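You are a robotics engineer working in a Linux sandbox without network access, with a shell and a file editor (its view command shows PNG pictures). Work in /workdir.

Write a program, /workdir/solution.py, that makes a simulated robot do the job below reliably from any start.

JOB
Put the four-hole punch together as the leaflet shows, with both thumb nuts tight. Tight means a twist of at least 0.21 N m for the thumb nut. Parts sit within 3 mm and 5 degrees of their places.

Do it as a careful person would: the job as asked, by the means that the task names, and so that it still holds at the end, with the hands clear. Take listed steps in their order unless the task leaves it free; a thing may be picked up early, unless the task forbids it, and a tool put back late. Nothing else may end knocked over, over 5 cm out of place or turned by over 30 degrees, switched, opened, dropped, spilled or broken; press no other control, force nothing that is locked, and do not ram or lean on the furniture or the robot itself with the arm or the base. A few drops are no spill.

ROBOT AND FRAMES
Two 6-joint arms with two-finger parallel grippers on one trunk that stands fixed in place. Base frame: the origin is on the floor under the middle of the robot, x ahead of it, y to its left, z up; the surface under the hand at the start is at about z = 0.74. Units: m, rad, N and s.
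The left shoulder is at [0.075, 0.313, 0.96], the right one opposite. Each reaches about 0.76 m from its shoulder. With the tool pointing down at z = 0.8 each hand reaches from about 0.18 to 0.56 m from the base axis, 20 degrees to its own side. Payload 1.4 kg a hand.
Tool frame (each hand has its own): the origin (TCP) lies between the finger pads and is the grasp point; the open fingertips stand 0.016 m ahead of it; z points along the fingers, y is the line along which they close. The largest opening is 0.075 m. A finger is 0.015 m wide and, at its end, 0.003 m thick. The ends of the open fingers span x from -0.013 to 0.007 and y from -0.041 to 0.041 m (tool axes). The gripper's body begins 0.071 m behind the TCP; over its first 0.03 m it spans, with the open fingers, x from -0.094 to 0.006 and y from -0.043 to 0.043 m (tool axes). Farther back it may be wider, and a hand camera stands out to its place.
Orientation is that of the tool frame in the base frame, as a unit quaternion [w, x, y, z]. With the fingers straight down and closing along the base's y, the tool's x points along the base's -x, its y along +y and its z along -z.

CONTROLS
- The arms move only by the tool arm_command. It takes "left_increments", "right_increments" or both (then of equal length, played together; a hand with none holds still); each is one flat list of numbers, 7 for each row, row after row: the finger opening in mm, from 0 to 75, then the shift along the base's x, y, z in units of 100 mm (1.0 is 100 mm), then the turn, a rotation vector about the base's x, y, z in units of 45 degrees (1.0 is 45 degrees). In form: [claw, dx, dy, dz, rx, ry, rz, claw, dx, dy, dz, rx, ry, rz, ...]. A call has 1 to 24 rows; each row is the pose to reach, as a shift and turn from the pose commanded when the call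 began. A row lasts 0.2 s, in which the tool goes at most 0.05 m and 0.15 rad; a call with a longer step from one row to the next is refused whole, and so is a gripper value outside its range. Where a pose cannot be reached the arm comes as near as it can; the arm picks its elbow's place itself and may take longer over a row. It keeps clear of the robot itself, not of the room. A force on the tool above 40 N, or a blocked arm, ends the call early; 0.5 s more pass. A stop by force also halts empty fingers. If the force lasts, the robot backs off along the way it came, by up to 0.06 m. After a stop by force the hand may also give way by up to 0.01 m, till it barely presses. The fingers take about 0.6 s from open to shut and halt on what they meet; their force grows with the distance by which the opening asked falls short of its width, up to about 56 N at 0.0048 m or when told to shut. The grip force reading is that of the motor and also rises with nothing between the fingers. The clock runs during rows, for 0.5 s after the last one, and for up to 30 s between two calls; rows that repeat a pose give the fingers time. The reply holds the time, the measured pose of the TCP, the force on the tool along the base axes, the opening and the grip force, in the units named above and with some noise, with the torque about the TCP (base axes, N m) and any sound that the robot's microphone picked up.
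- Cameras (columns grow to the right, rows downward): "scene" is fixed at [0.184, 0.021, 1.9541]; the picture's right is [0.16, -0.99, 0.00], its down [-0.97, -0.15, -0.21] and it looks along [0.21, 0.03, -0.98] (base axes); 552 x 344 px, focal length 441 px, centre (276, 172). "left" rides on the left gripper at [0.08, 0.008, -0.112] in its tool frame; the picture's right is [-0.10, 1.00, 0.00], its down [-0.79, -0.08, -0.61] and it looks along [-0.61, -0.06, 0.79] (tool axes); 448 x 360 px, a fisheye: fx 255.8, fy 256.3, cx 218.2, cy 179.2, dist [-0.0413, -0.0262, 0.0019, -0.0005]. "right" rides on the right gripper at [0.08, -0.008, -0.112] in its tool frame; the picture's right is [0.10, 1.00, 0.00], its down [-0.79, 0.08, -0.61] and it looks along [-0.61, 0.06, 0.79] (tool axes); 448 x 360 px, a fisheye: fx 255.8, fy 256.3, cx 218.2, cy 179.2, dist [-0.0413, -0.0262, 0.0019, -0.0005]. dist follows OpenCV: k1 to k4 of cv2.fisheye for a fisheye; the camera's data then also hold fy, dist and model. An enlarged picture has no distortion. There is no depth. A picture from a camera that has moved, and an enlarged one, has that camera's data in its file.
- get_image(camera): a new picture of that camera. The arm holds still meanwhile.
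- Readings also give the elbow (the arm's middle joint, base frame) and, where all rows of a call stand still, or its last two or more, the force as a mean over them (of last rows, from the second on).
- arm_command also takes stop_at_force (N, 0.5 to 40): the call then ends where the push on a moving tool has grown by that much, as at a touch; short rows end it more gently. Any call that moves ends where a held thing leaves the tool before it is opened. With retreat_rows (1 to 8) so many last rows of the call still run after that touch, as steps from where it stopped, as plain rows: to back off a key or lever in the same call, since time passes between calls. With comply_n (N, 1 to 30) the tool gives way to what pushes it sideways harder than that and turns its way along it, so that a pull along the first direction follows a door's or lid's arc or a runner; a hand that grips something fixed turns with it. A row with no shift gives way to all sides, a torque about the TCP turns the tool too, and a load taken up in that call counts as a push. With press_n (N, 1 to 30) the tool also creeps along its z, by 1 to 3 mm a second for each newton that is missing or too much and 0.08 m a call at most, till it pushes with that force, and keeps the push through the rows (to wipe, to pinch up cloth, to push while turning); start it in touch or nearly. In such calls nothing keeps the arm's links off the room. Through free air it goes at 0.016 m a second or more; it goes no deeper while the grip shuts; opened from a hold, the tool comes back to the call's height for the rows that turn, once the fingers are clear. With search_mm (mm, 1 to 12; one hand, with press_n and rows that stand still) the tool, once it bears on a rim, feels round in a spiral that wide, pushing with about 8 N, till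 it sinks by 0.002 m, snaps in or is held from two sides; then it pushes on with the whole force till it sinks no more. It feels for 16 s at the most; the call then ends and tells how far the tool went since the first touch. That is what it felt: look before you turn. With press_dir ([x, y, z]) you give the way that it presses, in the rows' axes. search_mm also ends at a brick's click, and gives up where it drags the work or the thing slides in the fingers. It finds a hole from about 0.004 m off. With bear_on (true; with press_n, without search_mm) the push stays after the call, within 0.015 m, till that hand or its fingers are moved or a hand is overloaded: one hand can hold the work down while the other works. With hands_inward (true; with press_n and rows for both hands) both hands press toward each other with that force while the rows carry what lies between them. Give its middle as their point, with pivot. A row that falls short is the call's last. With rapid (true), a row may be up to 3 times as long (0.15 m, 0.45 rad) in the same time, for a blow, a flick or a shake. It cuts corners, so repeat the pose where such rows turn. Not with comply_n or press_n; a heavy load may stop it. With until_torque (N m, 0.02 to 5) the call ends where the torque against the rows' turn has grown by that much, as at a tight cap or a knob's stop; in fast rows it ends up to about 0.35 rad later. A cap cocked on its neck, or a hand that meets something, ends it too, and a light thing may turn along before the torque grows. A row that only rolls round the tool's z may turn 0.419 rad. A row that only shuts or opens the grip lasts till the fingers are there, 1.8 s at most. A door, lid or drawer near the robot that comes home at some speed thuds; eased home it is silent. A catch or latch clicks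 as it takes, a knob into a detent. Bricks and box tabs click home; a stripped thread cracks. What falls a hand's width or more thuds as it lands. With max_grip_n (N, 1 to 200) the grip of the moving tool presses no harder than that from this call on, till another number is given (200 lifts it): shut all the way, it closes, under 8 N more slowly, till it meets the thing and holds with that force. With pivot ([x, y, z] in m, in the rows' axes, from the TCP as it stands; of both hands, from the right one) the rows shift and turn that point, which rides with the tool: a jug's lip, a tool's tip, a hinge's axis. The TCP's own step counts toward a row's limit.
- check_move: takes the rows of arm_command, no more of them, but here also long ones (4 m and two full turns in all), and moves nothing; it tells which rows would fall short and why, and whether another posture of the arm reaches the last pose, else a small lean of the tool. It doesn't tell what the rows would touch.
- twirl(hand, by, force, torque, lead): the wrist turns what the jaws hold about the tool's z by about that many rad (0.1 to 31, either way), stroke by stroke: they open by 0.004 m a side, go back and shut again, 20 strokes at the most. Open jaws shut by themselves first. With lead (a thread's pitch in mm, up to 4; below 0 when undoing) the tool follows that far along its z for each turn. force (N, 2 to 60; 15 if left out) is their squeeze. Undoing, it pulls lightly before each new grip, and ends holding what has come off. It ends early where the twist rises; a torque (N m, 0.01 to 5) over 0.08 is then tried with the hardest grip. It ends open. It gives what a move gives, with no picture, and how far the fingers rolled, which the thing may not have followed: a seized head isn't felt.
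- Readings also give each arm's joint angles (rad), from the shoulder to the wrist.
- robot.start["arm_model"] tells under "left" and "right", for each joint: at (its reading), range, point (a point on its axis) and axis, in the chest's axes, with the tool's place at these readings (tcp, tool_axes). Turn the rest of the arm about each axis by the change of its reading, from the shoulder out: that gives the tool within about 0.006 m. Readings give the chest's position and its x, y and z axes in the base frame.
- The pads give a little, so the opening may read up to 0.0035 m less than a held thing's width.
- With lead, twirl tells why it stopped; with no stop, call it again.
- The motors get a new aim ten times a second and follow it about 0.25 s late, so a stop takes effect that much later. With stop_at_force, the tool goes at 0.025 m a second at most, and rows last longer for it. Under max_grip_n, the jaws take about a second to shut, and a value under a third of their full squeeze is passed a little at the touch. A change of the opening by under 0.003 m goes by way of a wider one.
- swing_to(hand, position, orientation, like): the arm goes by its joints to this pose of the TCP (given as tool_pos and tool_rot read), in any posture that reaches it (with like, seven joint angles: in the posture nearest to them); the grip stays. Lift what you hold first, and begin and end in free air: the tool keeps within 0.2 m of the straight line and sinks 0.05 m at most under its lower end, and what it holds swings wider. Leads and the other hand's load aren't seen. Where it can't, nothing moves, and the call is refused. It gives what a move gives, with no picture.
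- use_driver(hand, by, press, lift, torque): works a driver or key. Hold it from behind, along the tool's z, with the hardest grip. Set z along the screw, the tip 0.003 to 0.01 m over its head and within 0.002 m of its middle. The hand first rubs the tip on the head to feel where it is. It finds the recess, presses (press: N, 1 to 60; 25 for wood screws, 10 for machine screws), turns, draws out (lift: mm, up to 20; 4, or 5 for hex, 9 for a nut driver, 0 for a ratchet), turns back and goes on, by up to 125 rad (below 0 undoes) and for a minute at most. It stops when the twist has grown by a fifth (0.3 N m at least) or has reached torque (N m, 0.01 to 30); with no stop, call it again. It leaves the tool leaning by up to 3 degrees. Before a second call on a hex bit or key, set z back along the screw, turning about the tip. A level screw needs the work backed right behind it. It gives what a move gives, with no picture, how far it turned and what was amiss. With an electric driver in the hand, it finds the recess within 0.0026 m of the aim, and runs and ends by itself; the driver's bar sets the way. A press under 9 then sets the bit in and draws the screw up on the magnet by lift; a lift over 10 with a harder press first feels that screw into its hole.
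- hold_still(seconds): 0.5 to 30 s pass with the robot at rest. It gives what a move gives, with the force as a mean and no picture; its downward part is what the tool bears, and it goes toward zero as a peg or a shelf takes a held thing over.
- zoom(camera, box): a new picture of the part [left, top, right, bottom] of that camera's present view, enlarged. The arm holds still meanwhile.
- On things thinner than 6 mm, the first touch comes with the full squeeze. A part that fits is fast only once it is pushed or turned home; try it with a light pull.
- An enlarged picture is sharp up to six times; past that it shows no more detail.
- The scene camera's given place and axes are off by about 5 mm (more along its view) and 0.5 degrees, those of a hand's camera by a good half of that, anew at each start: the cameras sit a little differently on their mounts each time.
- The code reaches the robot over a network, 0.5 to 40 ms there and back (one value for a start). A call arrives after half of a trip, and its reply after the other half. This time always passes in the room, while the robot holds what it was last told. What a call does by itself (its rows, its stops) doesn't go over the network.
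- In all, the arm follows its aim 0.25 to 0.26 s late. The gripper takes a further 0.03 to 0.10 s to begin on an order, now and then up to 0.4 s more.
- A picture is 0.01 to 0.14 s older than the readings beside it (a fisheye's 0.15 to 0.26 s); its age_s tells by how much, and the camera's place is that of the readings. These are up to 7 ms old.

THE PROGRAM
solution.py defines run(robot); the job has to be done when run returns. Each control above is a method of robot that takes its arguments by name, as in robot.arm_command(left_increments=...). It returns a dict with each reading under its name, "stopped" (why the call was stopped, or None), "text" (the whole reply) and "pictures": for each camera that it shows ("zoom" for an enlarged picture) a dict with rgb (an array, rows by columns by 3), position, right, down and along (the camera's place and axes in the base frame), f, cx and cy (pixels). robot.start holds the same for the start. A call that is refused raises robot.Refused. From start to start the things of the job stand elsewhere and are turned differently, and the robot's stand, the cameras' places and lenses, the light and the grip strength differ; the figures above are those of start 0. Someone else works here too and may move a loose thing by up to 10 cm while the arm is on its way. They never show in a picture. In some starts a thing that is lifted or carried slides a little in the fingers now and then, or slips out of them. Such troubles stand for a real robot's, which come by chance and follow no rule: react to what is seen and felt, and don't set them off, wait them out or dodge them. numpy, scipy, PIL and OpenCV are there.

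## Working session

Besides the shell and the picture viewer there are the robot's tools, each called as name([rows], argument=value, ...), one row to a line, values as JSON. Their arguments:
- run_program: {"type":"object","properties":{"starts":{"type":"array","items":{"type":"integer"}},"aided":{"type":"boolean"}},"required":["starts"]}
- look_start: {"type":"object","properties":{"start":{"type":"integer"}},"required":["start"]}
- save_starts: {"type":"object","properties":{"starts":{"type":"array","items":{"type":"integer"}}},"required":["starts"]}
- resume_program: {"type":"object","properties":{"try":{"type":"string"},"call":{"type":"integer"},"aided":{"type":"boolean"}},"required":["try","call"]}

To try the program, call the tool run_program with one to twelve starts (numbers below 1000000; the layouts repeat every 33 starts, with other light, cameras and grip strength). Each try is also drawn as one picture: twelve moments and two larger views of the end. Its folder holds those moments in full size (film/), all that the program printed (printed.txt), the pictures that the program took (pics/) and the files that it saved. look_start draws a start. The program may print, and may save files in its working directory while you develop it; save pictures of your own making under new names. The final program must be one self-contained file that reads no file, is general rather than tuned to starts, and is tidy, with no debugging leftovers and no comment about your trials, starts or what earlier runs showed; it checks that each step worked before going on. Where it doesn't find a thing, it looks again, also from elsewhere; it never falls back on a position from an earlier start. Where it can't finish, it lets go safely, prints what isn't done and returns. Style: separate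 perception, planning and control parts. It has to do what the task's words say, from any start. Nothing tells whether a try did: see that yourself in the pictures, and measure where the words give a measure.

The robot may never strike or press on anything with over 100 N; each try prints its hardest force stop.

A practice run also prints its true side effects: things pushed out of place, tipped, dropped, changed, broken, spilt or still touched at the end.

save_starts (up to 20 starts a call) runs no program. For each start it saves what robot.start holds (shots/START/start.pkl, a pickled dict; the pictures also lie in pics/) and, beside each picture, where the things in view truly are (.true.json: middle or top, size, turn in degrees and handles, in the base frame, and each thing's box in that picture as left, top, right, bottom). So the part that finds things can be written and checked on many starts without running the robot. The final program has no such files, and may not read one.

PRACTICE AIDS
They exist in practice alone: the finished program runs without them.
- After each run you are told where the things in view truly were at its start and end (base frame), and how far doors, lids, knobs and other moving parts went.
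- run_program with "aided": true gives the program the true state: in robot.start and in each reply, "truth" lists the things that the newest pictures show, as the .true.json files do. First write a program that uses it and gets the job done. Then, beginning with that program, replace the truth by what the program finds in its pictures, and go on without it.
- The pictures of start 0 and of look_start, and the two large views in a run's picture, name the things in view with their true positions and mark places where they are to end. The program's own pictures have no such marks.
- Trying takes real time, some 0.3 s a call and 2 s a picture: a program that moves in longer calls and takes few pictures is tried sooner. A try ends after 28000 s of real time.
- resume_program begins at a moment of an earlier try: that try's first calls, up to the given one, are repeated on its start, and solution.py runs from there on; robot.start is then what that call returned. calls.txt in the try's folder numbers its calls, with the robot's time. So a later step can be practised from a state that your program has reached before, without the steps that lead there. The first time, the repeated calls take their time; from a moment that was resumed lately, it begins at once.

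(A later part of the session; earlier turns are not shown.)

```bash
cd /workdir && cat src/f_plan.py src/g_arm.py src/h_scene.py
```

```text
from e_scene import *  #DBG


# =============================================================================
# Planning: room for the hand, grasps, moves and routes
# =============================================================================

OPEN = 75 * MM
HOVER = 45 * MM


class Relief:
    """The height of all things over the table, widened by each of a few clearances."""

    CLEARANCES = np.array([0, 2, 4, 6, 10, 14, 20]) * MM

    def __init__(self, things):
        self.chart = Chart(2 * MM)
        heights = np.full(self.chart.shape, TABLE, np.float32)
        pieces = [(piece[:, 2].max() + (3 * MM if thing.kind.small and not thing.seated else 0), piece)
                  for thing in things for piece in thing.pieces]
        for top, piece in sorted(pieces, key=lambda pair: pair[0]):
            paint_hull(heights, self.chart.pixels(piece), float(top))
        self.layers = np.array([cv2.dilate(heights, self.chart.disc(c + 1e-6)).ravel() for c in self.CLEARANCES])

    def depths(self, poses, points):
        """For each layer and pose, how far the deepest of the points lies under the relief."""
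        x, y, z = np.moveaxis(np.float32(poses[:, :3, :3]) @ np.float32(points.T) + np.float32(poses[:, :3, 3:]), 1, 0)
        rows, columns = (np.clip((values - low) / self.chart.cell + 0.5, 0, size - 1).astype(np.int32)
                         for values, low, size in zip((x, y), self.chart.CORNER, self.chart.shape))
        cells = rows * self.chart.shape[1] + columns
        return np.array([(layer[cells] - z).max(1) for layer in self.layers])

    def room(self, model, tools, opening):
        """The clearance around the hand at each tool pose; below zero where it would touch."""
        fingers = self.depths(tools, Gripper.finger_skin(opening)) < -1.2 * MM
        body = self.depths(tools, Gripper.body_skin(model.mount)) < -4 * MM
        return np.r_[-MM, self.CLEARANCES][(fingers[:-2] & body[2:]).sum(0)]


def strain(model, tools):
    """A cost for how near each tool pose takes the arm to its limits."""
    posture = model.posture(tools)
    spare = np.minimum(posture - model.kinematics.low, model.kinematics.high - posture) - 0.03
    spare[..., 2] = np.minimum(spare[..., 2], (posture[..., 2] - 0.1) / 4)
    return np.where((spare > 0).all(-1), (0.1 / np.maximum(spare, 0.004)).sum(-1) ** 1.5 / 3, np.inf)


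def rate(model, relief, tools, kind):
    """The cost of gripping or letting go of a part at each tool pose; infinite where that can't be done."""
    flat = tools.reshape(-1, 4, 4)
    costs = np.full(len(flat), np.inf)
    some = np.flatnonzero(flat[:, 2, 2] < -0.15)
    if len(some):
        costs[some] = strain(model, flat[some]) + 0.3 * strain(model, raised(flat[some], HOVER))
    some = np.flatnonzero(np.isfinite(costs))
    for first in range(0, len(some), 300):
        batch = some[first:first + 300]
        room = relief.room(model, flat[batch], kind.width + 4 * MM)
        costs[batch] += np.interp(room / MM, [0, 2, 4, 6, 10], [12, 4, 1.5, 0.6, 0], left=np.inf)
    return costs.reshape(tools.shape[:-2])


def opening_for(model, relief, tool, kind):
    """An opening that shares the room at a tool pose between the fingers' insides and outsides."""
    return min(OPEN, kind.width + 5 * MM + max(0, relief.room(model, tool[None], kind.width + 4 * MM)[0]))


@cache
def symmetries(kind):
    """The motions that leave a part looking the same."""
    middle = shift(kind.shape.middle)
    if not kind.small:
        return middle @ pose(about(2, np.pi * np.arange(1 + kind.reversible))) @ inverse(middle)
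    spins = pose(about(2, np.radians(np.arange(0, 360, 12))))
    flip = middle @ pose(about(0, np.pi)) @ inverse(middle)
    return np.concatenate([spins, flip @ spins]) if kind.reversible else spins


SLANT_STEP = np.radians(7.5)


@cache
def grasps(kind):
    """Tool poses in a part's frame, in the order of their slant about the closing line, and a cost for each."""
    count = 7 if not kind.small else 12 if kind.reversible else 24
    poses, costs = [], []
    offsets = [0] if kind.small else np.array([0, -15, 15, -30, 30]) * MM
    for yaw, offset in itertools.product([0] if kind.small else [0, np.pi], offsets):
        for slant in np.arange(-count, count + 1) * SLANT_STEP:
            rotation = tool_rotation(yaw, slant)
            sine, cosine = abs(np.sin(slant)), abs(np.cos(slant))
            pad = 16 * MM - (5.5 - 6.5 * cosine) / sine * MM if kind.small and sine > 0.75 else 9 * MM
            corners = (np.array([(-7 * MM, 0, 16 * MM - pad), (6 * MM, 0, 16 * MM - pad)]) @ rotation.T)[:, 2]
            upright = abs(slant) < np.pi / 2 + 0.01
            height = kind.grip - corners.min() if upright else kind.shape.height - 2.5 * MM - corners.max()
            poses.append(pose(rotation, [offset, kind.shape.middle[1], height]) @ shift([0, 0, -pad]))
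            costs.append(min(slant ** 2, 1.5) + (offset / (12 * MM)) ** 2)
    return np.array(poses), np.array(costs)


@dataclass
class Station:
    """A pose at which a part is taken up or put down, and by how much it may lean when let go."""

    place: np.ndarray
    slack: float = 0.0
    final: bool = False


@dataclass
class Move:
    """One arm takes a part up at a tool pose and brings it to a station."""

    model: ArmModel
    tool: np.ndarray
    station: Station
    cost: float


class Planner:
    """Finds the cheapest way to bring a part to one of its places, by way of the table if need be."""

    RELAY_COST = 5.0

    def __init__(self, models, thing, others, bare):
        self.models, self.thing, self.kind = models, thing, thing.kind
        self.relief = Relief(others)
        self.bare = bare
        self.grasps, self.grasp_costs = grasps(self.kind)
        self._ratings = {}

    def tools(self, station):
        return station.place @ symmetries(self.kind)[:, None] @ self.grasps

    def ratings(self, station):
        """The cost for each arm, symmetry and grasp at a station."""
        key = station.place.tobytes()
        if key not in self._ratings:
            self._ratings[key] = np.array([rate(model, self.relief, self.tools(station), self.kind)
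                                           for model in self.models])
        return self._ratings[key]

    def taking(self, station):
        return self.ratings(station).min(1) + self.grasp_costs

    def leaving(self, station):
        costs = self.ratings(station).min(1) * (2 if station.final else 1)
        steps = np.arange(-int(station.slack / SLANT_STEP), int(station.slack / SLANT_STEP) + 1)
        return ndimage.grey_erosion(costs, structure=-2.0 * steps[None] ** 2, mode="nearest")

    def free_spots(self, radius, most):
        """Well spread points on the bare table, around the middle, with that much free room."""
        chart = self.relief.chart
        taken = (self.relief.layers[0].reshape(chart.shape) > TABLE + MM) | ~self.bare
        room = cv2.distanceTransform(np.uint8(~taken), cv2.DIST_L2, 3).ravel() * chart.cell
        cells = np.flatnonzero(room > radius)
        points = chart.point(cells)
        merit = np.minimum(room[cells], radius + 30 * MM) - 0.12 * np.linalg.norm(points - [0.35, 0], axis=1)
        spots = []
        while len(spots) < most and np.isfinite(merit).any():
            spots.append(points[merit.argmax()])
            merit[np.linalg.norm(points - spots[-1], axis=1) < 70 * MM] = -np.inf
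        return spots

    def standing_relays(self):
        slack = {PIN: 0, SPRING: SLANT_STEP}.get(self.kind, 2 * SLANT_STEP)
        return [Station(on_table(*spot, 0), slack + 1e-6) for spot in self.free_spots(35 * MM, 24)]

    def lying_relays(self):
        lean = pose(about(1, np.radians(82 if self.kind is PIN else 90))) @ shift(-self.kind.shape.middle)
        lean = raised(lean, -carry(lean, self.kind.shape.corners)[:, 2].min())
        return [Station(on_table(*spot, yaw) @ lean, 3 * SLANT_STEP + 1e-6)
                for spot in self.free_spots(55 * MM, 6) for yaw in np.arange(6) * np.pi / 3]

    def bar_relays(self):
        places = on_table(*grid(np.arange(0.24, 0.6, 0.015), np.arange(-0.3, 0.31, 0.03),
                                np.radians(np.arange(0, 180 if self.kind.reversible else 360, 15))).T)
        middle = self.kind.shape.middle
        skin = self.kind.shape.skin[self.kind.shape.skin[:, 2] == 0]
        places = places[self.relief.depths(places, skin)[4] < MM]
        ends = self.relief.chart.pixels(rotate(places[:, None], self.kind.shape.bounds) + places[:, None, :3, 3])
        ends = np.clip(ends.round().astype(int), 0, np.array(self.bare.shape[::-1]) - 1)
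        places = places[self.bare[ends[..., 1], ends[..., 0]].all(1)]
        return [Station(place) for place in places[::1 + len(places) // 120]]

    def cheapest(self, goals, relays):
        start = Station(self.thing.place)
        stations = relays + goals
        taking = np.array([self.taking(station) for station in [start] + relays])
        leaving = np.array([self.leaving(station) for station in stations])
        moves = (taking[:, None] + leaving[None]).min((2, 3))
        to_go = np.r_[np.full(len(relays), np.inf), np.zeros(len(goals))]
        for _ in range(3):
            to_go[:len(relays)] = (moves[1:] + to_go).min(1) + self.RELAY_COST * (3 if self.kind is PIN else 1)
        best = (moves[0] + to_go).argmin()
        arm, grasp = np.unravel_index((taking[0] + leaving[best]).argmin(), leaving[best].shape)
        tool = self.tools(start)[self.ratings(start)[arm, :, grasp].argmin(), grasp]
        return Move(self.models[arm], tool, stations[best], moves[0, best] + to_go[best])

    def first_move(self, goals):
        """The first move on the cheapest way to a goal; None if there is no way."""
        relays = []
        move = self.cheapest(goals, relays)
        for more, tolerable in ((self.standing_relays, 12), (self.lying_relays, 40)) if self.kind.small else (
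                (self.bar_relays, 20),):
            if move.cost > tolerable and np.isfinite(self.taking(Station(self.thing.place))).any():
                relays += more()
                move = self.cheapest(goals, relays)
        return move if np.isfinite(move.cost) else None


def setting_down(model, relief, held, station):
    """The best tool pose for putting a part, held at a pose in the tool frame, down at a station."""
    steps = np.arange(-int(station.slack / 0.04), int(station.slack / 0.04) + 1) * 0.04
    hinge = unit(held.place[1, :3])
    leans = pose(turn(np.outer(steps, hinge)))
    places = station.place @ symmetries(held.kind)[:, None] @ leans
    lowest = (places[..., 2, :3] @ held.shape.corners.T).min(-1) + places[..., 2, 3]
    places = raised(places, carry(station.place, held.shape.corners)[:, 2].min() - lowest)
    tools = places @ inverse(held.place)
    costs = rate(model, relief, tools, held.kind) + 2 * (steps / SLANT_STEP) ** 2
    return tools.reshape(-1, 4, 4)[costs.argmin()] if np.isfinite(costs.min()) else None


def route(model, relief, start, end, points):
    """A dense path that takes the points, given in the tool frame, up over everything and down again."""
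    first, last = model.posture(start), model.posture(end)
    first[2], last[2] = max(first[2], 0.1), max(last[2], 0.1)
    parts = np.linspace(0, 1, 50)[:, None]
    middle = (first + last) / 2
    tucked = np.r_[middle[0], 0.55, 1.25, 0.9, 0, middle[5]]
    options = []
    for pull in (0, 0.5, 1):
        path = model.from_posture(first + parts * (last - first) + pull * np.sin(np.pi * parts) * (tucked - middle))
        lowest = (path[:, 2, :3] @ points.T).min(1) + path[:, 2, 3]
        need = np.maximum(relief.depths(path, points)[-1] + 22 * MM, TABLE + 70 * MM - lowest).clip(0)
        lift = ndimage.uniform_filter1d(ndimage.maximum_filter1d(need, 15), 9)
        path = raised(path, lift)
        options.append((lift.max() + 0.04 * pull + 0.02 * np.isinf(strain(model, path)).sum(), len(options), path))
    path = min(options)[2]
    return np.concatenate([line(start, path[0]), path, line(path[-1], end)])


def line(start, end):
    return twisted(start, np.linspace(0, 1, 11)[1:, None] * twist_between(start, end))
from f_plan import *  #DBG


# =============================================================================
# Control: one arm
# =============================================================================

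def picture_pose(picture):
    """The pose of a picture's camera as the robot gives it."""
    left, _, right = np.linalg.svd(np.array([picture["right"], picture["down"], picture["along"]], float).T)
    return pose(left @ right, picture["position"])


class Arm:
    """Moves one arm by true poses, and takes pictures with its camera."""

    ROW_SHIFT, ROW_TURN, ROWS = 45 * MM, 0.13, 24
    DITHER = np.array([0.6, 0.7, -0.8, 1.0, 0.8, 0.8])
    STIFFNESS = np.array([80.0, 80.0, 80.0, 10.0, 10.0, 10.0])

    def __init__(self, robot, side):
        self.robot, self.side = robot, side
        self.reply = robot.start
        self.lens = robot.start["pictures"][side]
        self.kinematics = Kinematics(robot.start["arm_model"][side], robot.start["chest position"])
        self.given_mount = inverse(self.read) @ picture_pose(self.lens)
        self.model = ArmModel(self.kinematics, self.given_mount)
        self.outward = np.sign(self.kinematics.shoulder[1])
        self.rest = pose(tool_rotation(1.45 * self.outward, 0), [0.1, 0.6 * self.outward, 1.0])
        self.aim, self.goal, self.grip = self.read, self.tool, OPEN
        self.burden, self.trim = 0.0, np.zeros(6)

    def reading(self, name):
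        return self.reply[f"{self.side}_{name}"]

    @property
    def read(self):
        rotation = Rotation.from_quat(self.reading("tool_rot"), scalar_first=True)
        return pose(rotation.as_matrix(), self.reading("tool_pos"))

    @property
    def tool(self):
        return self.model.true(self.read)

    @property
    def opening(self):
        return self.reading("gripper_width")

    # -- moving ---------------------------------------------------------------

    def aims(self, tools, force=0.0, rocking=0.0):
        """What to command so that the soft joints stand at true tool poses and press down with a force."""
        postures = self.model.posture(tools)
        give = self.kinematics.jacobian(postures)[..., 5] / self.STIFFNESS
        return self.kinematics.forward(postures + (self.burden - np.asarray(force))[..., None] * give
                                       + self.trim + np.multiply.outer(rocking, self.DITHER))

    def play(self, aims, goal, grip=None, **options):
        """Run rows through aims that lead to a true pose; False if the arm was stopped."""
        self.grip = self.grip if grip is None else grip
        for first in range(0, len(aims), self.ROWS):
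            chunk = np.asarray(aims[first:first + self.ROWS])
            twists = twist_between(self.aim, chunk)
            rows = np.c_[np.full(len(chunk), self.grip / MM), twists[:, 3:] * 10, twists[:, :3] * 4 / np.pi]
            self.reply = self.robot.arm_command(**{f"{self.side}_increments": rows.ravel().tolist()}, **options)
            if self.reply["stopped"]:
                log('stopped', self.side, self.reply["stopped"])  #DBG
                self.aim, self.goal = self.read, self.tool
                return False
            self.aim = chunk[-1]
        self.goal = goal
        return True

    def swing(self, goal):
        """Go by the joints to a true pose; this also tells the robot afresh where the aim is."""
        aim = self.aims(goal)
        quaternion = Rotation.from_matrix(aim[:3, :3]).as_quat(scalar_first=True)
        self.reply = self.robot.swing_to(hand=self.side, position=aim[:3, 3].tolist(), orientation=quaternion.tolist(),
                                         like=self.kinematics.readings(self.model.posture(goal)).tolist())
        self.aim, self.goal = aim, goal

    def paced(self, path, speed):
        """Rows along a dense path of aims that start and end gently."""
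        path = np.concatenate([self.aim[None], path])
        twists = twist_between(path[:-1], path[1:])
        step = min(self.ROW_SHIFT, 0.2 * speed)
        cost = np.maximum(np.linalg.norm(twists[:, 3:], axis=1) / step,
                          np.linalg.norm(twists[:, :3], axis=1) / self.ROW_TURN)
        way = np.r_[0, np.cumsum(cost + 1e-9)]
        pace = np.ones(int(np.ceil(way[-1])) + 1)
        pace[[0, -1]] = 0.5
        marks = np.cumsum(pace) / pace.sum() * way[-1]
        index = np.clip(np.searchsorted(way, marks) - 1, 0, len(twists) - 1)
        part = (marks - way[index]) / (way[index + 1] - way[index])
        return twisted(path[index], twists[index] * part[:, None])

    def follow(self, path, speed=0.15, grip=None, settle=False, force=0.0, **options):
        """Move along a dense path of true poses, and come to rest.

        To settle, every joint is rocked ever less about its aim, so that friction leaves it there.
        """
        rocking = 0.015 * np.repeat((-1.0) ** np.arange(8) * np.linspace(1, 0.25, 8), 2) if settle else [0.0]
        rows = [self.paced(self.aims(path, force), speed), self.aims(path[-1], force, np.r_[rocking, 0.0])]
        return self.play(np.concatenate(rows), path[-1], grip, **options)

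    def glide(self, goal, speed=0.08, **options):
        """Move straight to a true pose."""
        return self.follow(line(self.goal, goal), speed, **options)

    def land(self, goal, speed=0.06):
        """Move straight to a true pose, then aim beyond it by what the joints' friction keeps back."""
        arrived = self.glide(goal, speed)
        miss = twist_between(self.tool, goal)
        log('land miss', miss * 1e3)  #DBG
        if arrived and np.linalg.norm(miss[3:]) > 1.5 * MM:
            arrived = self.play([self.aims(twisted(goal, 0.7 * miss.clip(-0.005, 0.005)))] * 3, goal)
            log('land miss again', twist_between(self.tool, goal) * 1e3)  #DBG
        return arrived

    def travel(self, goal, relief, load=None, **options):
        """Go over everything on the table to a true pose; the load is a part at its pose in the tool frame."""
        points = [Gripper.finger_skin(OPEN), Gripper.body_skin(self.model.mount)]
        if load:
            points.append(carry(load.place, load.shape.skin))
        path = route(self.model, relief, self.goal, goal, np.vstack(points))
        return self.follow(path, 0.17 if load else 0.22, **options)

    def park(self, relief):
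        if np.linalg.norm(self.goal[:3, 3] - self.rest[:3, 3]) > 0.08:
            self.travel(self.rest, relief)

    def pause(self, seconds=0.5):
        self.reply = self.robot.hold_still(seconds=seconds)

    def set_grip(self, grip, **options):
        return self.play([self.aim], self.goal, grip, **options)

    def balance(self):
        """Make up for what a load still draws the settled joints off their aim."""
        miss = self.model.posture(self.goal) - self.kinematics.backward(self.read)
        log('balance', miss * 1e3, 'weight', self.burden + miss[1:4] * self.STIFFNESS[1:4] / self.kinematics.jacobian(self.model.posture(self.goal))[1:4, 5])  #DBG
        self.trim = self.trim + miss.clip(-0.05, 0.05)

    def feel(self, touch, pivot, force, radius, swing=0.0):
        """Rub a held part on its seat in a widening spiral, with a pulsing push, so that it drops in.

        The tool pose of the first touch is given; the part also swings about the upright through the pivot.
        """
        row = np.arange(self.ROWS)
        size = np.minimum((row + 1) / 21, (23 - row) / 3)
        shifts = radius * size[:, None] * about(2, row * 2 * np.pi / 7.3)[..., 0]
        turns = shift(pivot) @ pose(about(2, swing * size * np.sin(row * 2 * np.pi / 4.6))) @ shift(-pivot)
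        forces = force * np.minimum(1, (row + 1) / 2) * (1 + 0.8 * np.cos(row * 2 * np.pi / 3) * (row < 22))
        return self.play(self.aims(shift(shifts) @ turns @ touch, forces), touch)

    def release(self, opening):
        """Take all strain off the joints where they stand, and open the fingers."""
        self.burden, self.trim = 0.0, np.zeros(6)
        here = self.tool
        self.glide(here, 0.05)
        self.set_grip(opening)

    # -- looking --------------------------------------------------------------

    def zoom(self, box):
        return self.robot.zoom(camera=self.side, box=[float(edge) for edge in box])["pictures"]["zoom"]

    def shoot(self, boxes):
        pictures = [self.zoom(box) for box in boxes]
        read = picture_pose(pictures[-1]) @ inverse(self.given_mount)
        return Shot(self.model, self.kinematics.backward(read), self.opening, pictures)

    def box_around(self, point, width):
        """The square of the fisheye picture that takes in so wide a field around a point."""
        x, y, z = carry(inverse(self.tool @ self.model.mount), point)
        angle = min(np.arctan2(np.hypot(x, y), z), 1.2)
        bent = angle * np.polyval(np.r_[self.lens["dist"][::-1], 1], angle ** 2)
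        middle = np.array([self.lens["cx"], self.lens["cy"]]) + self.lens["f"] * bent * unit(np.array([x, y]))
        size = np.array(np.shape(self.lens["rgb"])[1::-1])
        half = np.clip(self.lens["f"] * np.arctan2(width / 2, np.linalg.norm([x, y, z])), 38, 140)
        middle = np.clip(middle, half, size - half)
        return np.r_[middle - half, middle + half]

    def look(self, point, width):
        return self.shoot([self.box_around(point, width)])

    def pose_at(self, bearing, radius, height, yaw, pitch):
        """A tool pose given from the shoulder, with angles counted toward the arm's own side."""
        x, y, _ = self.kinematics.shoulder + radius * about(2, self.outward * bearing)[:, 0]
        return pose(tool_rotation(self.outward * (bearing + yaw), pitch), [x, y, height])
from g_arm import *  #DBG


# =============================================================================
# The job: what lies where
# =============================================================================

class Unfinished(Exception):
    """The job can't be carried on."""


class Scene:
    """Keeps track of the things on the table by looking at them with the hands' cameras."""

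    # Bearing, radius, height, yaw and pitch of the poses from which an arm surveys its half of the table.
    VIEWPOINTS = ((0.9, 0.24, 0.9, -1.2, 0.2), (0.7, 0.24, 0.94, -0.6, 0.1), (0.5, 0.4, 0.94, -1.2, -0.1),
                  (0.5, 0.48, 0.9, -1.2, 0.3), (0.3, 0.52, 0.94, -0.6, 0.5), (0.3, 0.48, 0.94, 1.2, 0.5),
                  (0.3, 0.36, 0.94, 0.9, 0.1), (-0.2, 0.36, 0.9, 1.2, 0.2), (-0.2, 0.52, 0.94, 0.3, 0.5),
                  (-0.2, 0.44, 0.94, -1.2, 0.1), (-0.5, 0.48, 0.94, -0.9, 0.4), (-0.8, 0.32, 0.98, 0.9, -0.1))
    TILES = ((30, 30, 230, 230), (206, 30, 406, 230))

    def __init__(self, arms):
        self.arms = arms
        self.things = [Thing(TRUNK, on_table(0, 0, 0))]
        self.bare = None

    def all(self, *kinds):
        return [thing for thing in self.things if thing.kind in kinds]

    def besides(self, *things):
        return [thing for thing in self.things if thing not in things]

    @property
    def base(self):
        return self.all(BASE)[0]

    def first_shots(self, arm):
        """Survey an arm's half of the table, and find its camera's mount and its wrist's offsets."""
        shots, mounted = [], False
        for viewpoint in self.VIEWPOINTS:
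            arm.swing(arm.pose_at(*viewpoint))
            if not mounted:
                arm.set_grip(55 * MM)
                arm.pause()
                mounted = fit_mount(arm.look(arm.tool[:3, 3], 90 * MM))
                arm.set_grip(OPEN)
            arm.pause()
            shots.append(arm.shoot(self.TILES))
        arm.swing(arm.rest)
        arm.model.table = table_colour(views_of(shots))
        align_wrist(arm.model, shots)
        return shots

    def survey(self):
        """Find everything, and the arms' errors with it."""
        for arm in self.arms:
            arm.swing(arm.rest)
        shots = [shot for arm in self.arms for shot in self.first_shots(arm)]
        self.things += find_bars([arm.model for arm in self.arms], shots, self.things)
        self.things += find_racks(shots, self.things)
        self.things += filter(None, [find_leaflet(shots, self.things)])
        self.bare = bare_table(shots)
        self.things += find_small_parts(shots, self.things, {kind: kind.count for kind in SMALL_PARTS})
        for t in self.things: log('thing', t.kind.name, t.middle * 1e3, 'yaw %.0f tilt %.0f' % (np.degrees(yaw_of(t.place)), np.degrees(t.tilt)))  #DBG
        for a in self.arms: log('errors', a.model.errors * 1e3)  #DBG
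```

```bash
cd /workdir && cat exp/proto.py; tail -8 exp/e6.py; cat dev/dbg.py dev/feelsim.py dev/close.py dev/lib.py
```

```text
WEIGHT = {BED: 2.0, GUIDE: 3.0, HANDLE: 1.5}
def keep(tag, shots, **kw):
    dump('%s%04d' % (tag, DBG['n']), dict(shots=[(s.model.kinematics.shoulder[1] > 0, s.posture, s.opening, s.pictures) for s in shots], truth=DBG['robot'].truth, **kw))
def pick(scene, thing, goals):
    others = scene.besides(thing); P = Planner([a.model for a in scene.arms], thing, others, scene.bare); m = P.first_move(goals)
    arm = [a for a in scene.arms if a.model is m.model][0]; relief = Relief(scene.things); kind = thing.kind
    for a in scene.arms:
        if a is not arm: a.park(relief)
    opening = opening_for(m.model, P.relief, m.tool, kind)
    log('PICK', kind.name, arm.side, 'cost %.1f' % m.cost, 'pitch %.0f' % np.degrees(np.arccos(-m.tool[2, 2])), 'opening', opening, 'final', m.station.final)
    arm.travel(raised(m.tool, 0.1), relief, grip=OPEN); shots = [arm.look(thing.middle, 0.075 if kind.small else 0.4)]
    arm.glide(raised(m.tool, HOVER), 0.12); shots += [arm.look(thing.middle, 0.075 if kind.small else 0.3)]; V = views_of(shots)
    if kind.small:
        I = Inspection(V, others); g = I.polish(I.with_axis(kind, thing.place[:3, 2], thing.bulk), 0.01 if thing.tilt < .1 else .15)
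        f = refine(V, kind.shape, g.thing.place, [0.01] * 3 + [.01, .01, .002], MM, others); seen = Thing(kind, f.place); tool = shift(seen.bulk - thing.bulk) @ m.tool
    else:
        f = locate(V, kind.shape, thing.place, [.01, .01, .03, .01, .01, .003], 0.008, others, 0.02); seen = Thing(kind, f.place); tool = seen.place @ inverse(thing.place) @ m.tool
    log(' delta', twist_between(thing.place, f.place) * 1e3, 'share %.2f' % f.share, truth_near(seen)); show('pre', V, [seen]); keep('pre', shots, kind=kind.name, place=thing.place)
    thing.place = seen.place
    arm.glide(raised(tool, 0.025), settle=True, grip=opening)
    arm.land(tool); arm.set_grip(0); log('closed', arm.opening, arm.reading('gripper_force'), 'miss', twist_between(arm.tool, tool) * 1e3)
    held = Thing(kind, inverse(arm.tool) @ thing.place); held.place[1, 3] -= held.bulk[1]
    arm.burden = WEIGHT.get(kind, 0.0)
    arm.glide(raised(tool, 0.03))
    return arm, held, m.station, P.relief
def in_hand(arm, held):
    kind = held.kind
    shot = arm.look(carry(arm.tool, held.middle), (0.065 if kind is PIN else 0.045) if kind.small else 0.3)
    V = [View(p, arm.model.mount, hand=Gripper.finger_pieces(arm.opening + .002) + Gripper.BODY.pieces[:1]) for p in shot.pictures]
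    f = locate(V, kind.shape, held.place, [0.01, 0.05, 0.02, 0.003, 0.001, 0.003], 0.004, level=False); show('held', V, [Thing(kind, f.place)]); keep('held', [shot], kind=kind.name, place=held.place)
    log('held', held.middle * 1e3, twist_between(held.place, f.place) * 1e3, '%.2f' % f.share, truth_near(Thing(kind, shot.tool @ f.place)))
    held.place = f.place
def hover(scene, arm, held, station, relief, depth, ref):
    kind = held.kind; tool = setting_down(arm.model, relief, held, station)
    side = shift(np.zeros(3) if kind.small else -0.035 * ref.place[:3, 1])
    arm.travel(side @ raised(tool, depth + 0.02), relief, held, settle=not kind.small)
    if not kind.small: arm.balance()
    in_hand(arm, held)
    shot = arm.look(station.place[:3, 3] + depth * UP * kind.small, 0.16 if kind.small else 0.4); V = shot.views(); H = Thing(kind, shot.tool @ held.place)
    occ = [H] + [t for t in scene.things if (t.seated or t.kind is BASE) and t is not ref]
    f = locate(V, ref.shape, ref.place, [0.005, 0.005, 0.01, .005, .005, 0.002], 0.006, occ); show('ref', V, [Thing(ref.kind, f.place)] + occ); keep('ref', [shot], kind=kind.name, place=ref.place, held=held.place)
    seat = f.place @ inverse(ref.place) @ station.place
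    log('ref fit', twist_between(ref.place, f.place) * 1e3, 'at seat', twist_between(station.place, seat) * 1e3, '%.2f' % f.share, 'sd', np.sqrt(np.diag(np.linalg.inv(f.information + 1e-3 * np.eye(6)))) * 1e3)
    now = tool @ held.place
    if kind.small: place = pose(rotation_onto(now[:3, 2] * np.sign(now[2, 2]), UP) @ now[:3, :3], seat[:3, 3] + (now[2, 2] < 0) * kind.shape.height * UP)
    else: place = min(seat @ symmetries(kind), key=lambda p: np.abs(twist_between(p, now)).sum())
    tool = place @ inverse(held.place); log('seat pitch %.0f' % np.degrees(np.arccos(-tool[2, 2])), 'posture', np.degrees(arm.model.posture(tool)))
    return tool, seat
def rel(arm, tool, held):
    place = tool @ held.place; t = twist_between(place, arm.tool @ held.place); R = place[:3, :3] if not held.kind.small else about(2, yaw_of(tool) + np.pi)
    return np.r_[t[:3] @ R, t[3:] @ R] * 1e3
def insert(arm, held, tool, depth, off=np.zeros(6)):
    touch = raised(twisted(tool, off), depth); pivot = carry(touch, held.middle); bar = not held.kind.small
    arm.glide(raised(touch, 0.008), settle=True); log(' settled', rel(arm, tool, held))
    arm.glide(raised(touch, -0.002), 0.03); log(' down   ', rel(arm, tool, held))
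    for k in range(3):
        arm.feel(touch, pivot, 2.0, 0.007 if not bar else 0.005, 0.035 * bar); log(' felt   ', rel(arm, tool, held), arm.reading('wrist_force'))
        here = arm.tool; deeper = shift(here[:3, 3] - touch[:3, 3] - 0.005 * UP) @ touch
        arm.glide(deeper, 0.03, force=2.0); log(' pushed ', rel(arm, tool, held), arm.reading('wrist_force'))
        if touch[2, 3] - arm.tool[2, 3] > min(depth - 0.001, 0.007): return True
        arm.glide(touch, 0.03)
    return False
def finish(scene, arm, thing, held, tool, seat, relief):
    here = arm.tool; down = shift(np.r_[here[:2, 3] - tool[:2, 3], -0.002]) @ tool
    arm.glide(down, 0.04, force=1.5); log(' home   ', rel(arm, tool, held), arm.reading('wrist_force'))
    if thing.kind is NUT: return
    arm.release(opening_for(arm.model, relief, tool, thing.kind)); log(' opened ', rel(arm, tool, held))
    arm.glide(raised(arm.goal, 0.045))
    shot = arm.look(carry(seat, thing.shape.middle), 0.06 if thing.kind.small else 0.3); show('done', shot.views(), [Thing(thing.kind, seat)]); keep('done', [shot], kind=thing.kind.name, place=seat); log(truth_near(Thing(thing.kind, seat)))
STEPS = {DIE: (HOLES, 9, 7), BED: ([0], 16, 49), COLLAR: (STUDS, 26, 39), GUIDE: ([0], 38, 27), NUT: (STUDS, 54, 11), SPRING: (HOLES, 51, 3), PIN: (HOLES, 40, 37), HANDLE: ([0], 82, 7)}
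def step(scene, kind, count=9):
    xs, z, depth = STEPS[kind]; depth *= MM
    for thing in [t for t in scene.all(kind) if not t.seated][:count]:
        goals = [Station(scene.base.place @ shift([x * MM, 0, z * MM]), 0, True) for x in xs]
        goals = [g for g in goals if not any(t.seated and np.linalg.norm(t.place[:3, 3] - g.place[:3, 3]) < .01 for t in scene.all(kind))]
        while True:
            arm, held, station, relief = pick(scene, thing, goals)
            if station.final: break
            tool = setting_down(arm.model, relief, held, station); arm.travel(raised(tool, 0.02), relief, held); arm.glide(raised(tool, -0.004), 0.04)
            thing.place = station.place; arm.release(opening_for(arm.model, relief, tool, kind)); arm.glide(raised(arm.goal, 0.05))
        ref = scene.all(GUIDE)[0] if kind in (SPRING, PIN, HANDLE) else scene.base
        tool, seat = hover(scene, arm, held, station, relief, depth, ref)
        if kind is PIN: arm.glide(raised(tool, depth + 0.005)); depth_ = 0.011
        else: depth_ = depth
        if kind is NUT: return arm, thing, held, tool, seat, relief, station
        if not insert(arm, held, tool, depth_): log('FAILED'); checkpoint('failed', scene); raise SystemExit
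        finish(scene, arm, thing, held, tool, seat, relief)
        thing.place, thing.seated = station.place, True
    checkpoint(kind.name.replace(' ', '_'), scene)
        finish(scene, arm, thing, held, tool, seat, relief)
        thing.place, thing.seated = station.place, True
    checkpoint(kind.name.replace(' ', '_'), scene)
def run(robot):
    robot, scene = begin(robot, ('019_start7', 'survey'))
    try:
        for kind in (DIE, BED, COLLAR, GUIDE): step(scene, kind)
    except SystemExit: pass
import os, pickle, time
cv2.setNumThreads(1)
np.set_printoptions(precision=1, suppress=True, linewidth=200)
DBG = dict(n=0, robot=None, t=0.0, dir='.')
def log(*a):
    with open(DBG['dir'] + '/log.txt', 'a') as f: print('%5.0f %4.0f %4d' % (DBG['t'], time.process_time(), DBG.get('calls', 0)), *a, file=f)
def overlay(view, items=(), text=''):
    im = view.rgb.copy()
    edge = cv2.morphologyEx(view.masked.astype(np.uint8), cv2.MORPH_GRADIENT, np.ones((2, 2), np.uint8)) > 0
    im[edge] = (0, 160, 255)
    for k, t in enumerate(items):
        for u in Trace.of(view, t.shape, t.place, [o for o in items if o is not t]).pixels:
            cv2.circle(im, (int(u[0] * 8), int(u[1] * 8)), 5, [(255, 0, 255), (0, 255, 0), (0, 255, 255)][k % 3], -1, shift=3)
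    cv2.putText(im, text, (3, 14), 0, 0.45, (255, 0, 0), 1)
    return im
def show(tag, views, items=(), text=''):
    DBG['n'] += 1
    os.makedirs(DBG['dir'] + '/dbg', exist_ok=True)
    ims = [overlay(v, items, text) for v in views]; h = max(i.shape[0] for i in ims)
    cv2.imwrite(DBG['dir'] + '/dbg/%04d_%s.jpg' % (DBG['n'], tag), np.hstack([np.pad(i, ((0, h - i.shape[0]), (0, 0), (0, 0))) for i in ims])[:, :, ::-1], [cv2.IMWRITE_JPEG_QUALITY, 85])
    return DBG['n']
def dump(name, obj):
    os.makedirs(DBG['dir'] + '/dbg', exist_ok=True)
    pickle.dump(obj, open(DBG['dir'] + '/dbg/' + name + '.pkl', 'wb'))
class Spy:
    def __init__(s, robot): s.r = robot; s.start = robot.start; s.Refused = robot.Refused; s.truth = robot.start.get('truth'); DBG['calls'] = 0
    def __getattr__(s, k):
        def f(**kw):
            DBG['calls'] += 1
            r = getattr(s.r, k)(**kw); DBG['t'] = r.get('time', DBG['t']); s.truth = r.get('truth', s.truth); s.last = r
            extra = [l for l in r.get('text', '').split('\n') if k not in ('zoom', 'get_image') and not l.startswith(('left', 'right', 'time', 'chest')) and l.strip()]
            if extra: log('  reply', k, extra)
            return r
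        return f

def KINDS(): return {k.name: k for k in BARS + SMALL_PARTS + (DIE_RACK, PIN_RACK, LEAFLET, TRUNK)}
TRUE_NAMES = {'base': 'punch base', 'paper bed': 'paper bed', 'handle bar': 'press bar', 'guide bar': 'guide bar', 'die': 'punch die', 'spring': 'return spring', 'pin': 'punch pin', 'collar': 'spacer collar', 'thumb nut': 'thumb nut'}
def truth_near(thing):
    T = [t for t in (DBG['robot'].truth or []) if t['name'] == TRUE_NAMES.get(thing.kind.name)]
    if not T: return 'no truth'
    t = min(T, key=lambda t: np.linalg.norm(t['centre'] - thing.middle))
    return 'truth %s tilt %s yaw %s err %s' % (np.multiply(t['centre'], 1e3), t.get('tilt'), t.get('yaw'), (thing.middle - t['centre']) * 1e3)
def checkpoint(tag, scene, **extra):
    n = DBG['calls']; log('CHECKPOINT', tag, 'call', n)
    dump('ck_%s' % tag, dict(call=n, extra=extra, start=DBG['start'], bare=np.packbits(scene.bare), things=[(t.kind.name, t.place, t.seated) for t in scene.things],
         arms=[(a.model.errors, a.model.mount, a.model.table, a.aim, a.grip, a.goal, a.burden, a.trim, {k: v for k, v in a.reply.items() if k != 'pictures'}) for a in scene.arms]))
def begin(robot, resume=None):
    robot = DBG['robot'] = Spy(robot); DBG['start'] = robot.start
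    if not resume: return robot, Scene([Arm(robot, s) for s in ('left', 'right')])
    D = pickle.load(open('/workdir/runs/%s/dbg/ck_%s.pkl' % resume, 'rb')); now = robot.start; DBG['start'] = robot.start = D['start']; DBG['calls'] = D['call']
    scene = Scene([Arm(robot, s) for s in ('left', 'right')])
    for a, d in zip(scene.arms, D['arms']):
        a.model.errors, a.model.mount, a.model.table, a.aim, a.grip = d[:5]; a.reply = d[-1]; a.goal = a.model.true(a.aim)
        if len(d) > 6: a.goal, a.burden, a.trim = d[5:8]
    scene.things = [Thing(KINDS()[n], p, s) for n, p, s in D['things']]; scene.bare = np.unpackbits(D['bare']).reshape(Chart(.002).shape) > 0
    DBG['extra'] = D.get('extra')
    return robot, scene
import sys; sys.path.insert(0,'/workdir/dev'); import lib, close
from sol import *
scene=close.load('019_start7'); KIN=scene.arms[0].kinematics
K=np.array([80,80,80,10,10,10.]); D=np.array([5,5,5,1.5,1.5,1.5]); TF=np.array([.45,.55,.55,.09,.09,.06])
POST=np.radians([[-28.5,41.8,81.5,12.8,2.5,3.1],[-25,29.9,107.2,-9.3,22.7,29.6],[-42.3,52.9,64.8,3.7,4.7,4.1],[-38.3,62.6,44.8,17.4,-29,-37.1],[-14,35,88,35,1,1],[0,8,122,28,0,0],[20,62,34,50,0,0]])
def pts(q):
    a,l,e,w=q[:4]; o=np.array([np.cos(a),np.sin(a),0]); d=lambda t:np.sin(t)*o+np.cos(t)*UP
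    E=KIN.shoulder+KIN.offset*o+KIN.upper*d(l); W=E+KIN.fore*d(l+e); T=KIN.forward(q)
    return np.array([E-.4*KIN.upper*d(l),W-.5*KIN.fore*d(l+e),carry(T,[0,0,-.17]),carry(T,[-.02,0,-.1]),T[:3,3]-.018*UP])
def model(q):
    Jp=np.array([(pts(q+1e-5*e)-pts(q))/1e-5 for e in np.eye(6)]).transpose(1,2,0)
    return sum(m*J.T@J for m,J in zip((1.4,1.1,.7,.8),Jp))+np.diag([.03,.03,.03,.004,.004,.004]),Jp[4]
MOD=[model(q) for q in POST]
def simulate(pattern,offs,cap=1.1e-3,clear=.3e-3,seed=0,mus=(.2,.35,.6),trace=False):
    rng=np.random.default_rng(seed); cases=[(p,o,mu) for p in range(len(POST)) for o in range(len(offs)) for mu in mus]; N=len(cases)
    P=np.array([c[0] for c in cases]); H=offs[[c[1] for c in cases]]; mu=np.array([c[2] for c in cases]); z0=rng.normal(0,1.2e-3,N)
    A=np.array([pattern(q) for q in POST])[P]; Mi=np.array([np.linalg.inv(m[0]) for m in MOD])[P]; J=np.array([m[1] for m in MOD])[P]
    tf=TF*rng.uniform(.7,1.3,(N,6)); q=A[:,0].copy(); v=np.zeros((N,6)); bj=np.zeros((N,6)); bt=np.zeros((N,3)); dt=1e-3; R=A.shape[1]; out=[]; inside=np.zeros(N,bool)
    for i in range(int((R*.2+.5)/dt)):
        t=min(np.floor(i*dt*10)/2,R-1); k=int(min(t,R-2)); qa=A[:,k]+(t-k)*(A[:,k+1]-A[:,k])
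        x=np.einsum('nij,nj->ni',J,q); xv=np.einsum('nij,nj->ni',J,v); r=x[:,:2]-H; rho=np.linalg.norm(r,axis=1)+1e-9; u=r/rho[:,None]; z=x[:,2]-z0
        d=np.stack([-z,((rho-cap)-z)/np.sqrt(2),rho-clear],1); w=d.argmin(1); pen=np.maximum(d.min(1),0)
        n=np.where(w[:,None]==0,UP,np.where(w[:,None]==1,np.c_[-u,np.ones(N)]/np.sqrt(2),np.c_[-u,np.zeros(N)]))
        vn=(xv*n).sum(1); fn=np.maximum(4e4*pen-60*vn,0)*(pen>0)
        bt=bt+xv*dt*2e4; bt-=n*(bt*n).sum(1)[:,None]; bt*=np.minimum(1,mu*fn/(np.linalg.norm(bt,axis=1)+1e-9))[:,None]
        bj=np.clip(bj+v*dt*K*40,-tf,tf)
        v+=dt*np.einsum('nij,nj->ni',Mi,K*(qa-q)-D*v-bj+np.einsum('nij,ni->nj',J,fn[:,None]*n-bt)); q+=dt*v
        if trace and i%20==0: out.append(np.c_[x,fn])
    ok=(rho<cap)&(z<-(cap-clear)-.3e-3)
    return ok.reshape(len(POST),len(offs),len(mus)),np.array(out)
def joint_rows(q,xyz,force,lead=0,mu=0,rock=None):
    T=KIN.forward(q); Q=KIN.backward(shift(xyz)@T)-q; Jt=KIN.jacobian(q)[:,3:]
    vel=np.gradient(Q,axis=0); vx=np.gradient(xyz,axis=0)*[1,1,0]
    F=force[:,None]*(-UP+mu*vx/(np.linalg.norm(vx,axis=1,keepdims=True)+2e-4))
    return Q+F@Jt.T/K+lead*np.clip(vel/5e-4,-1,1)+(0 if rock is None else rock[:,None]*np.array([0.6,0.7,-0.8,1.0,0.8,0.8]))
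def spiral(radius=7,force=2,wave=.8,period=7.3,wp=3,rows=24,lead=0,mu=0,power=1,rock=0):
    def f(q):
        k=np.arange(rows); size=np.minimum(((k+1)/(rows-3))**power,(rows-1-k)/3); a=k*2*np.pi/period
        xyz=np.c_[radius*MM*size*np.cos(a),radius*MM*size*np.sin(a),0*a]; F=force*np.minimum(1,(k+1)/2)*(1+wave*np.cos(k*2*np.pi/wp)*(k<rows-2))
        pre=np.c_[np.zeros((3,2)),[6e-3,2e-3,-2e-3]]
        return joint_rows(q,np.vstack([pre,xyz]),np.r_[0,0,0,F],lead*np.r_[0,0,0,k<rows-1][:,None],mu,np.r_[0,0,0,rock*(-1.)**k*(k<rows-2)])
    return f
RAD=np.array([1,2,3,4,5]); OFFS=np.array([[r*np.cos(a),r*np.sin(a)] for r in RAD for a in np.arange(8)*np.pi/4+r])*MM
def report(name,pat,**kw):
    ok,_=simulate(pat,OFFS,**kw); o=ok.reshape(len(POST),len(RAD),8,-1)
    print('%-60s'%name,'r',(o.mean((0,2,3))*100).round(0),'post',(o[:,:4].mean((1,2,3))*100).round(0),'mu',(o[:,:4].mean((0,1,2))*100).round(0),flush=True)
if __name__=='__main__':
    for a in open(sys.argv[1]).read().strip().split('\n'): report(a,eval(a))
import sys; sys.path.insert(0,'/workdir/dev'); import lib
from sol import *
class R: pass
def load(run,tag='survey'):
    D=pickle.load(open('/workdir/runs/%s/dbg/ck_%s.pkl'%(run,tag),'rb')); r=R(); r.start=D['start']; r.Refused=Exception
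    return begin(r,(run,tag))[1]
if __name__=='__main__':
    s=int(sys.argv[1]); run='021_start%d'%s; scene=load(run); C=pickle.load(open('/workdir/runs/%s/dbg/close.pkl'%run,'rb'))
    for side,i,post,op,pics,truth,tool in C:
        arm=[a for a in scene.arms if a.side==side][0]; t=scene.things[i]; DBG['robot'].truth=truth
        if not t.kind.small: continue
        V=Shot(arm.model,post,op,pics).views(); I=Inspection(V,scene.besides(t))
        b=carry(t.place,[0,0,t.shape.cylinders[-1,2:4].mean()])
        g=I.identify(b,[t.kind])
        n=show('c',V,[g.thing] if g else [],'%s p%.0f'%(t.kind.name,np.degrees(np.arccos(-tool[2,2]))))
        print(s,n,t.kind.name,'tilt %.0f'%np.degrees(t.tilt),' | '.join('t%.0f %.0f c%.2f e%.2f' % (np.degrees(g.thing.tilt), g.evidence, g.colour, g.edges) for g in I.ranking[:3]), (g.thing.middle-t.middle)*1e3 if g else None)
import sys,glob,re,types
def load(upto='y'):
    src=[f for f in sorted(glob.glob('/workdir/src/[a-y]_*.py')) if f.split('/')[-1][0]<=upto]
    m=types.ModuleType('sol'); sys.modules['sol']=m
    for i,f in enumerate(src):
        exec(compile(re.sub(r'(?m)^from [a-z]_\w+ import.*$','',open(f).read()),f,'exec'),m.__dict__)
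        if i==0: exec(compile(open('/workdir/dev/dbg.py').read(),'dbg','exec'),m.__dict__)
    import os; m.DBG['dir']=os.environ.get('WDIR','/tmp/w'); os.makedirs('/tmp/w',exist_ok=True)
    return m
load()
```

View /workdir/start0/pics/000_scene.png

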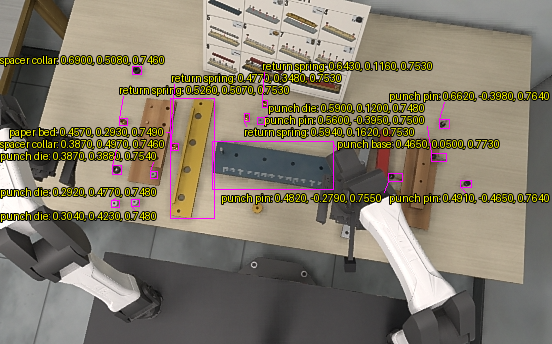

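```bash
cd /workdir && ls runs | tail -12; ls runs/025_start7 runs/025_start7/dbg | head -120 | tr '\n' ' '; grep -v reply runs/025_start7/log.txt | tail -62 | cut -c1-200
```

```text
018_start2
018_start7
019_start7
020_start7
021_start0
021_start16
021_start18
021_start2
022_start7
023_start7
024_start7
025_start7
runs/025_start7: calls.txt dbg film film.png log.txt pics printed.txt solution.py  runs/025_start7/dbg: 0001_pre.jpg 0002_held.jpg 0003_ref.jpg 0004_done.jpg 0005_pre.jpg 0006_held.jpg 0007_ref.jpg 0008_done.jpg 0009_pre.jpg 0010_held.jpg 0011_ref.jpg 0012_done.jpg 0013_pre.jpg 0014_held.jpg 0015_ref.jpg 0016_done.jpg 0017_pre.jpg 0018_held.jpg 0019_ref.jpg 0020_done.jpg 0021_pre.jpg 0022_held.jpg 0023_ref.jpg 0024_done.jpg 0025_pre.jpg 0026_held.jpg 0027_ref.jpg ck_die.pkl ck_failed.pkl ck_paper_bed.pkl done0004.pkl done0008.pkl done0012.pkl done0016.pkl done0020.pkl done0024.pkl held0002.pkl held0006.pkl held0010.pkl held0014.pkl held0018.pkl held0022.pkl held0026.pkl pre0001.pkl pre0005.pkl pre0009.pkl pre0013.pkl pre0017.pkl pre0021.pkl pre0025.pkl ref0003.pkl ref0007.pkl ref0011.pkl ref0015.pkl ref0019.pkl ref0023.pkl ref0027.pkl   202    5  183 ref fit [-3.8  6.2  3.1 -0.7 -2.6  0.3] at seat [-3.8  6.2  3.1 -0.2 -2.5  0.6] 0.93 sd [2.8 3.  2.  0.3 0.3 0.4]
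  202    5  183 seat pitch 38 posture [-42.3  52.9  64.8   3.7   4.7   4.1]
  206    5  184  settled [-3.   2.7 -2.5 -0.5 -1.1 16.4]
  208    5  185  down    [-3.   2.6 -2.5 -0.7 -1.2  8.6]
  213    5  186  felt    [-0.4  3.9  2.8  0.6 -0.9  5.8] [0.9, -2.0, 2.4]
  215    5  187  pushed  [ 0.4  3.4  0.3  0.5 -1.5  4.9] [0.0, 0.0, 3.4]
  222    5  189  felt    [ 3.3 13.5  2.6 -1.4 -0.2 -0.5] [1.8, -2.3, 0.6]
  224    5  190  pushed  [ 1.4  4.4  3.3 -0.  -0.3 -1.9] [2.2, -2.1, 4.3]
  226    5  191  home    [ 1.4 -2.2  2.6 -0.2 -0.4 -1.3] [-0.7, -0.1, 1.9]
  228    6  193  opened  [ 4.  -2.2  0.7 -0.1 -0.3 -0.5]
  230    6  195 truth [514. -72. 759.] tilt 0 yaw 8.0 err [-0.2 -7.8 -0.9]
  230    6  195 CHECKPOINT die call 195
  230    6  195 PICK paper bed left cost 0.9 pitch 23 opening 0.073 final True
  235    6  199  delta [10.6 -1.2  4.   1.   0.1 -2.8] share 0.90 truth [485. 287. 749.] tilt 0 yaw 1.0 err [ 1.1 -4.5 -2.7]
  241    6  201 land miss [ 0.4  2.6  1.4 -0.3  0.8 -3.1]
  242    6  202 land miss again [ 2.4  2.6  3.6 -0.5  0.3 -0.9]
  244    6  203 closed 0.0576 58.7 miss [ 4.7  0.7  1.9  0.1  0.3 -0.6]
  253    6  206 balance [ 0.2  0.4 -5.1  8.3 -1.2 -0.6] weight [1.9 3.4 0.6]
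  253    6  207 held [ 0.9  0.  11.4] [ 0.7  1.7  2.1 -0.  -0.2  0.6] 0.85 truth [456.  42. 834.] tilt 1 yaw -83.0 err [ 1.1 -6.7 -0.6]
  253    6  208 ref fit [-0.6 -0.1  5.6  1.4 -0.1  0.1] at seat [-0.6 -0.1  5.6  1.4 -0.1  0.1] 0.99 sd [ 9948.3 19137.8  4847.7  6883.8 21401.5  9510.2]
  253    6  208 seat pitch 23 posture [-29.9  49.2  65.7  30.9 -17.5 -52.5]
  258    6  209  settled [ 0.5  1.1 -1.   0.9  0.4 56.2]
  260    6  210  down    [ 4.5 -0.7 -0.3  0.5  1.3 52. ]
  265    6  211  felt    [-7.2 10.4 -2.8 -0.8 -0.1 42.6] [2.2, -1.2, -1.8]
  266    6  212  pushed  [-6.1  2.9 -3.7 -0.3 -0.3 36.8] [0.2, -0.7, -0.2]
  269    6  213  home    [10.  -3.  -6.4  0.6  0.7 12.9] [-1.5, 1.0, 3.6]
  271    6  215  opened  [ 9.1 -1.2 -8.2  0.3 -0.6 12.7]
  273    6  217 truth [492.  46. 782.] tilt 5 yaw -83.0 err [  1.9  -5.2 -16.7]
  273    6  217 CHECKPOINT paper_bed call 217
  273    7  217 PICK collar left cost 1.8 pitch 15 opening 0.037 final True
  277    7  221  delta [ 6.6  5.2  0.   1.  -2.9 -2.5] share 0.84 truth [305. 115. 746.] tilt 0 yaw -9.0 err [ 0.7 -7.1  0.2]
  284    7  223 land miss [ 4.1  6.5  2.4 -0.1  0.  -1.8]
  285    7  224 land miss again [-2.1  0.1 -0.3  0.5 -0.6  0.5]
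  286    7  225 closed 0.0203 58.6 miss [-2.3  0.1  1.5  0.3 -0.3  0.4]
  290    7  228 held [ 0.8 -0.  13.9] [ 0.8 -4.7 -0.9 -1.4 -0.1  2.8] 0.93 truth [479. 205. 831.] tilt 1 yaw 16.0 err [ 1.5 -6.6 -2.2]
  290    7  229 ref fit [ 1.4 -0.1  1.4  0.9 -0.8 -1.4] at seat [ 1.4 -0.1  1.4  0.7 -0.8 -1.2] 0.82 sd [5.2 5.9 1.7 0.3 0.2 1.4]
  290    7  229 seat pitch 15 posture [-14.2  35.4  88.   21.4   1.4   1.1]
  295    7  230  settled [-2.5  4.7  2.9 -0.7 -1.3 47.9]
  296    7  231  down    [-4.2 -1.7  2.5  1.  -0.7 40.5]
  302    7  232  felt    [ 5.1  9.2  3.5 -0.5  0.1 34.4] [1.6, 0.1, -0.8]
  303    7  233  pushed  [ 4.1  0.8  1.1 -0.5 -0.4 29.1] [0.0, -0.5, 1.5]
  305    7  234  home    [ 6.1 -1.2  1.3  0.1  0.4 -0.5] [0.8, -0.3, 2.9]
  307    7  236  opened  [ 6.4 -3.1 -0.7 -0.5  0.7 -0.3]
  309    7  238 truth [479. 204. 774.] tilt 0 yaw 17.0 err [ 1.9 -6.2 -3.2]
  309    8  238 PICK collar left cost 2.7 pitch 45 opening 0.037 final True
  315    8  242  delta [ 8.1  6.8  0.   1.7  1.2 -1.7] share 0.60 truth [306. 378. 746.] tilt 0 yaw 159.0 err [ 1.1 -2.1 -1.6]
  322    8  244 land miss [ 2.5  6.4 -2.1 -0.7  0.3 -1.6]
  323    8  245 land miss again [ 2.5 -3.  -1.6  0.6  0.4  0.5]
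  324    8  246 closed 0.0198 59.5 miss [ 2.1 -3.5 -0.1  0.6  0.2  0.4]
  332    8  250 held [ 3.9  0.  13.3] [ 0.7 -0.9 -2.8  3.3 -0.1 -1.2] 0.99 truth [ 519. -102.  836.] tilt 1 yaw -9.0 err [-0.3 -8.6 -2.4]
  332    8  251 ref fit [-3.4  3.8 -2.6  0.7 -4.8 -0.2] at seat [-3.4  3.8 -2.6  0.4 -4.7  0.3] 0.88 sd [6.4 3.9 3.1 0.4 0.7 0.8]
  332    8  251 seat pitch 44 posture [-38.3  62.6  44.8  17.4 -29.  -37.1]
  337    8  252  settled [-4.7  2.6  0.4  0.4 -0.9 45.8]
  338    8  253  down    [-0.5 -2.1  0.6  1.4 -0.3 41. ]
  344    8  254  felt    [-4.9  2.4  1.8  2.4 -1.5 37.5] [5.8, -4.1, 1.4]
  345    8  255  pushed  [-3.3 -2.1  1.   3.  -2.  36.8] [3.7, -3.7, 3.4]
  353    8  257  felt    [-6.9  9.1 -0.8  0.7 -0.4 37.4] [2.2, -3.4, 2.7]
  354    8  258  pushed  [ 1.4  1.9  1.   1.5 -1.  36.3] [0.3, -0.2, 3.8]
  362    8  260  felt    [-5.3  1.1 -2.7  0.6 -0.5 37.9] [3.8, -2.2, 1.2]
  363    8  261  pushed  [-3.4 -0.8 -3.5  1.  -1.4 36.5] [1.0, -1.1, 3.6]
  365    8  262 FAILED
  365    8  262 CHECKPOINT failed call 262
```

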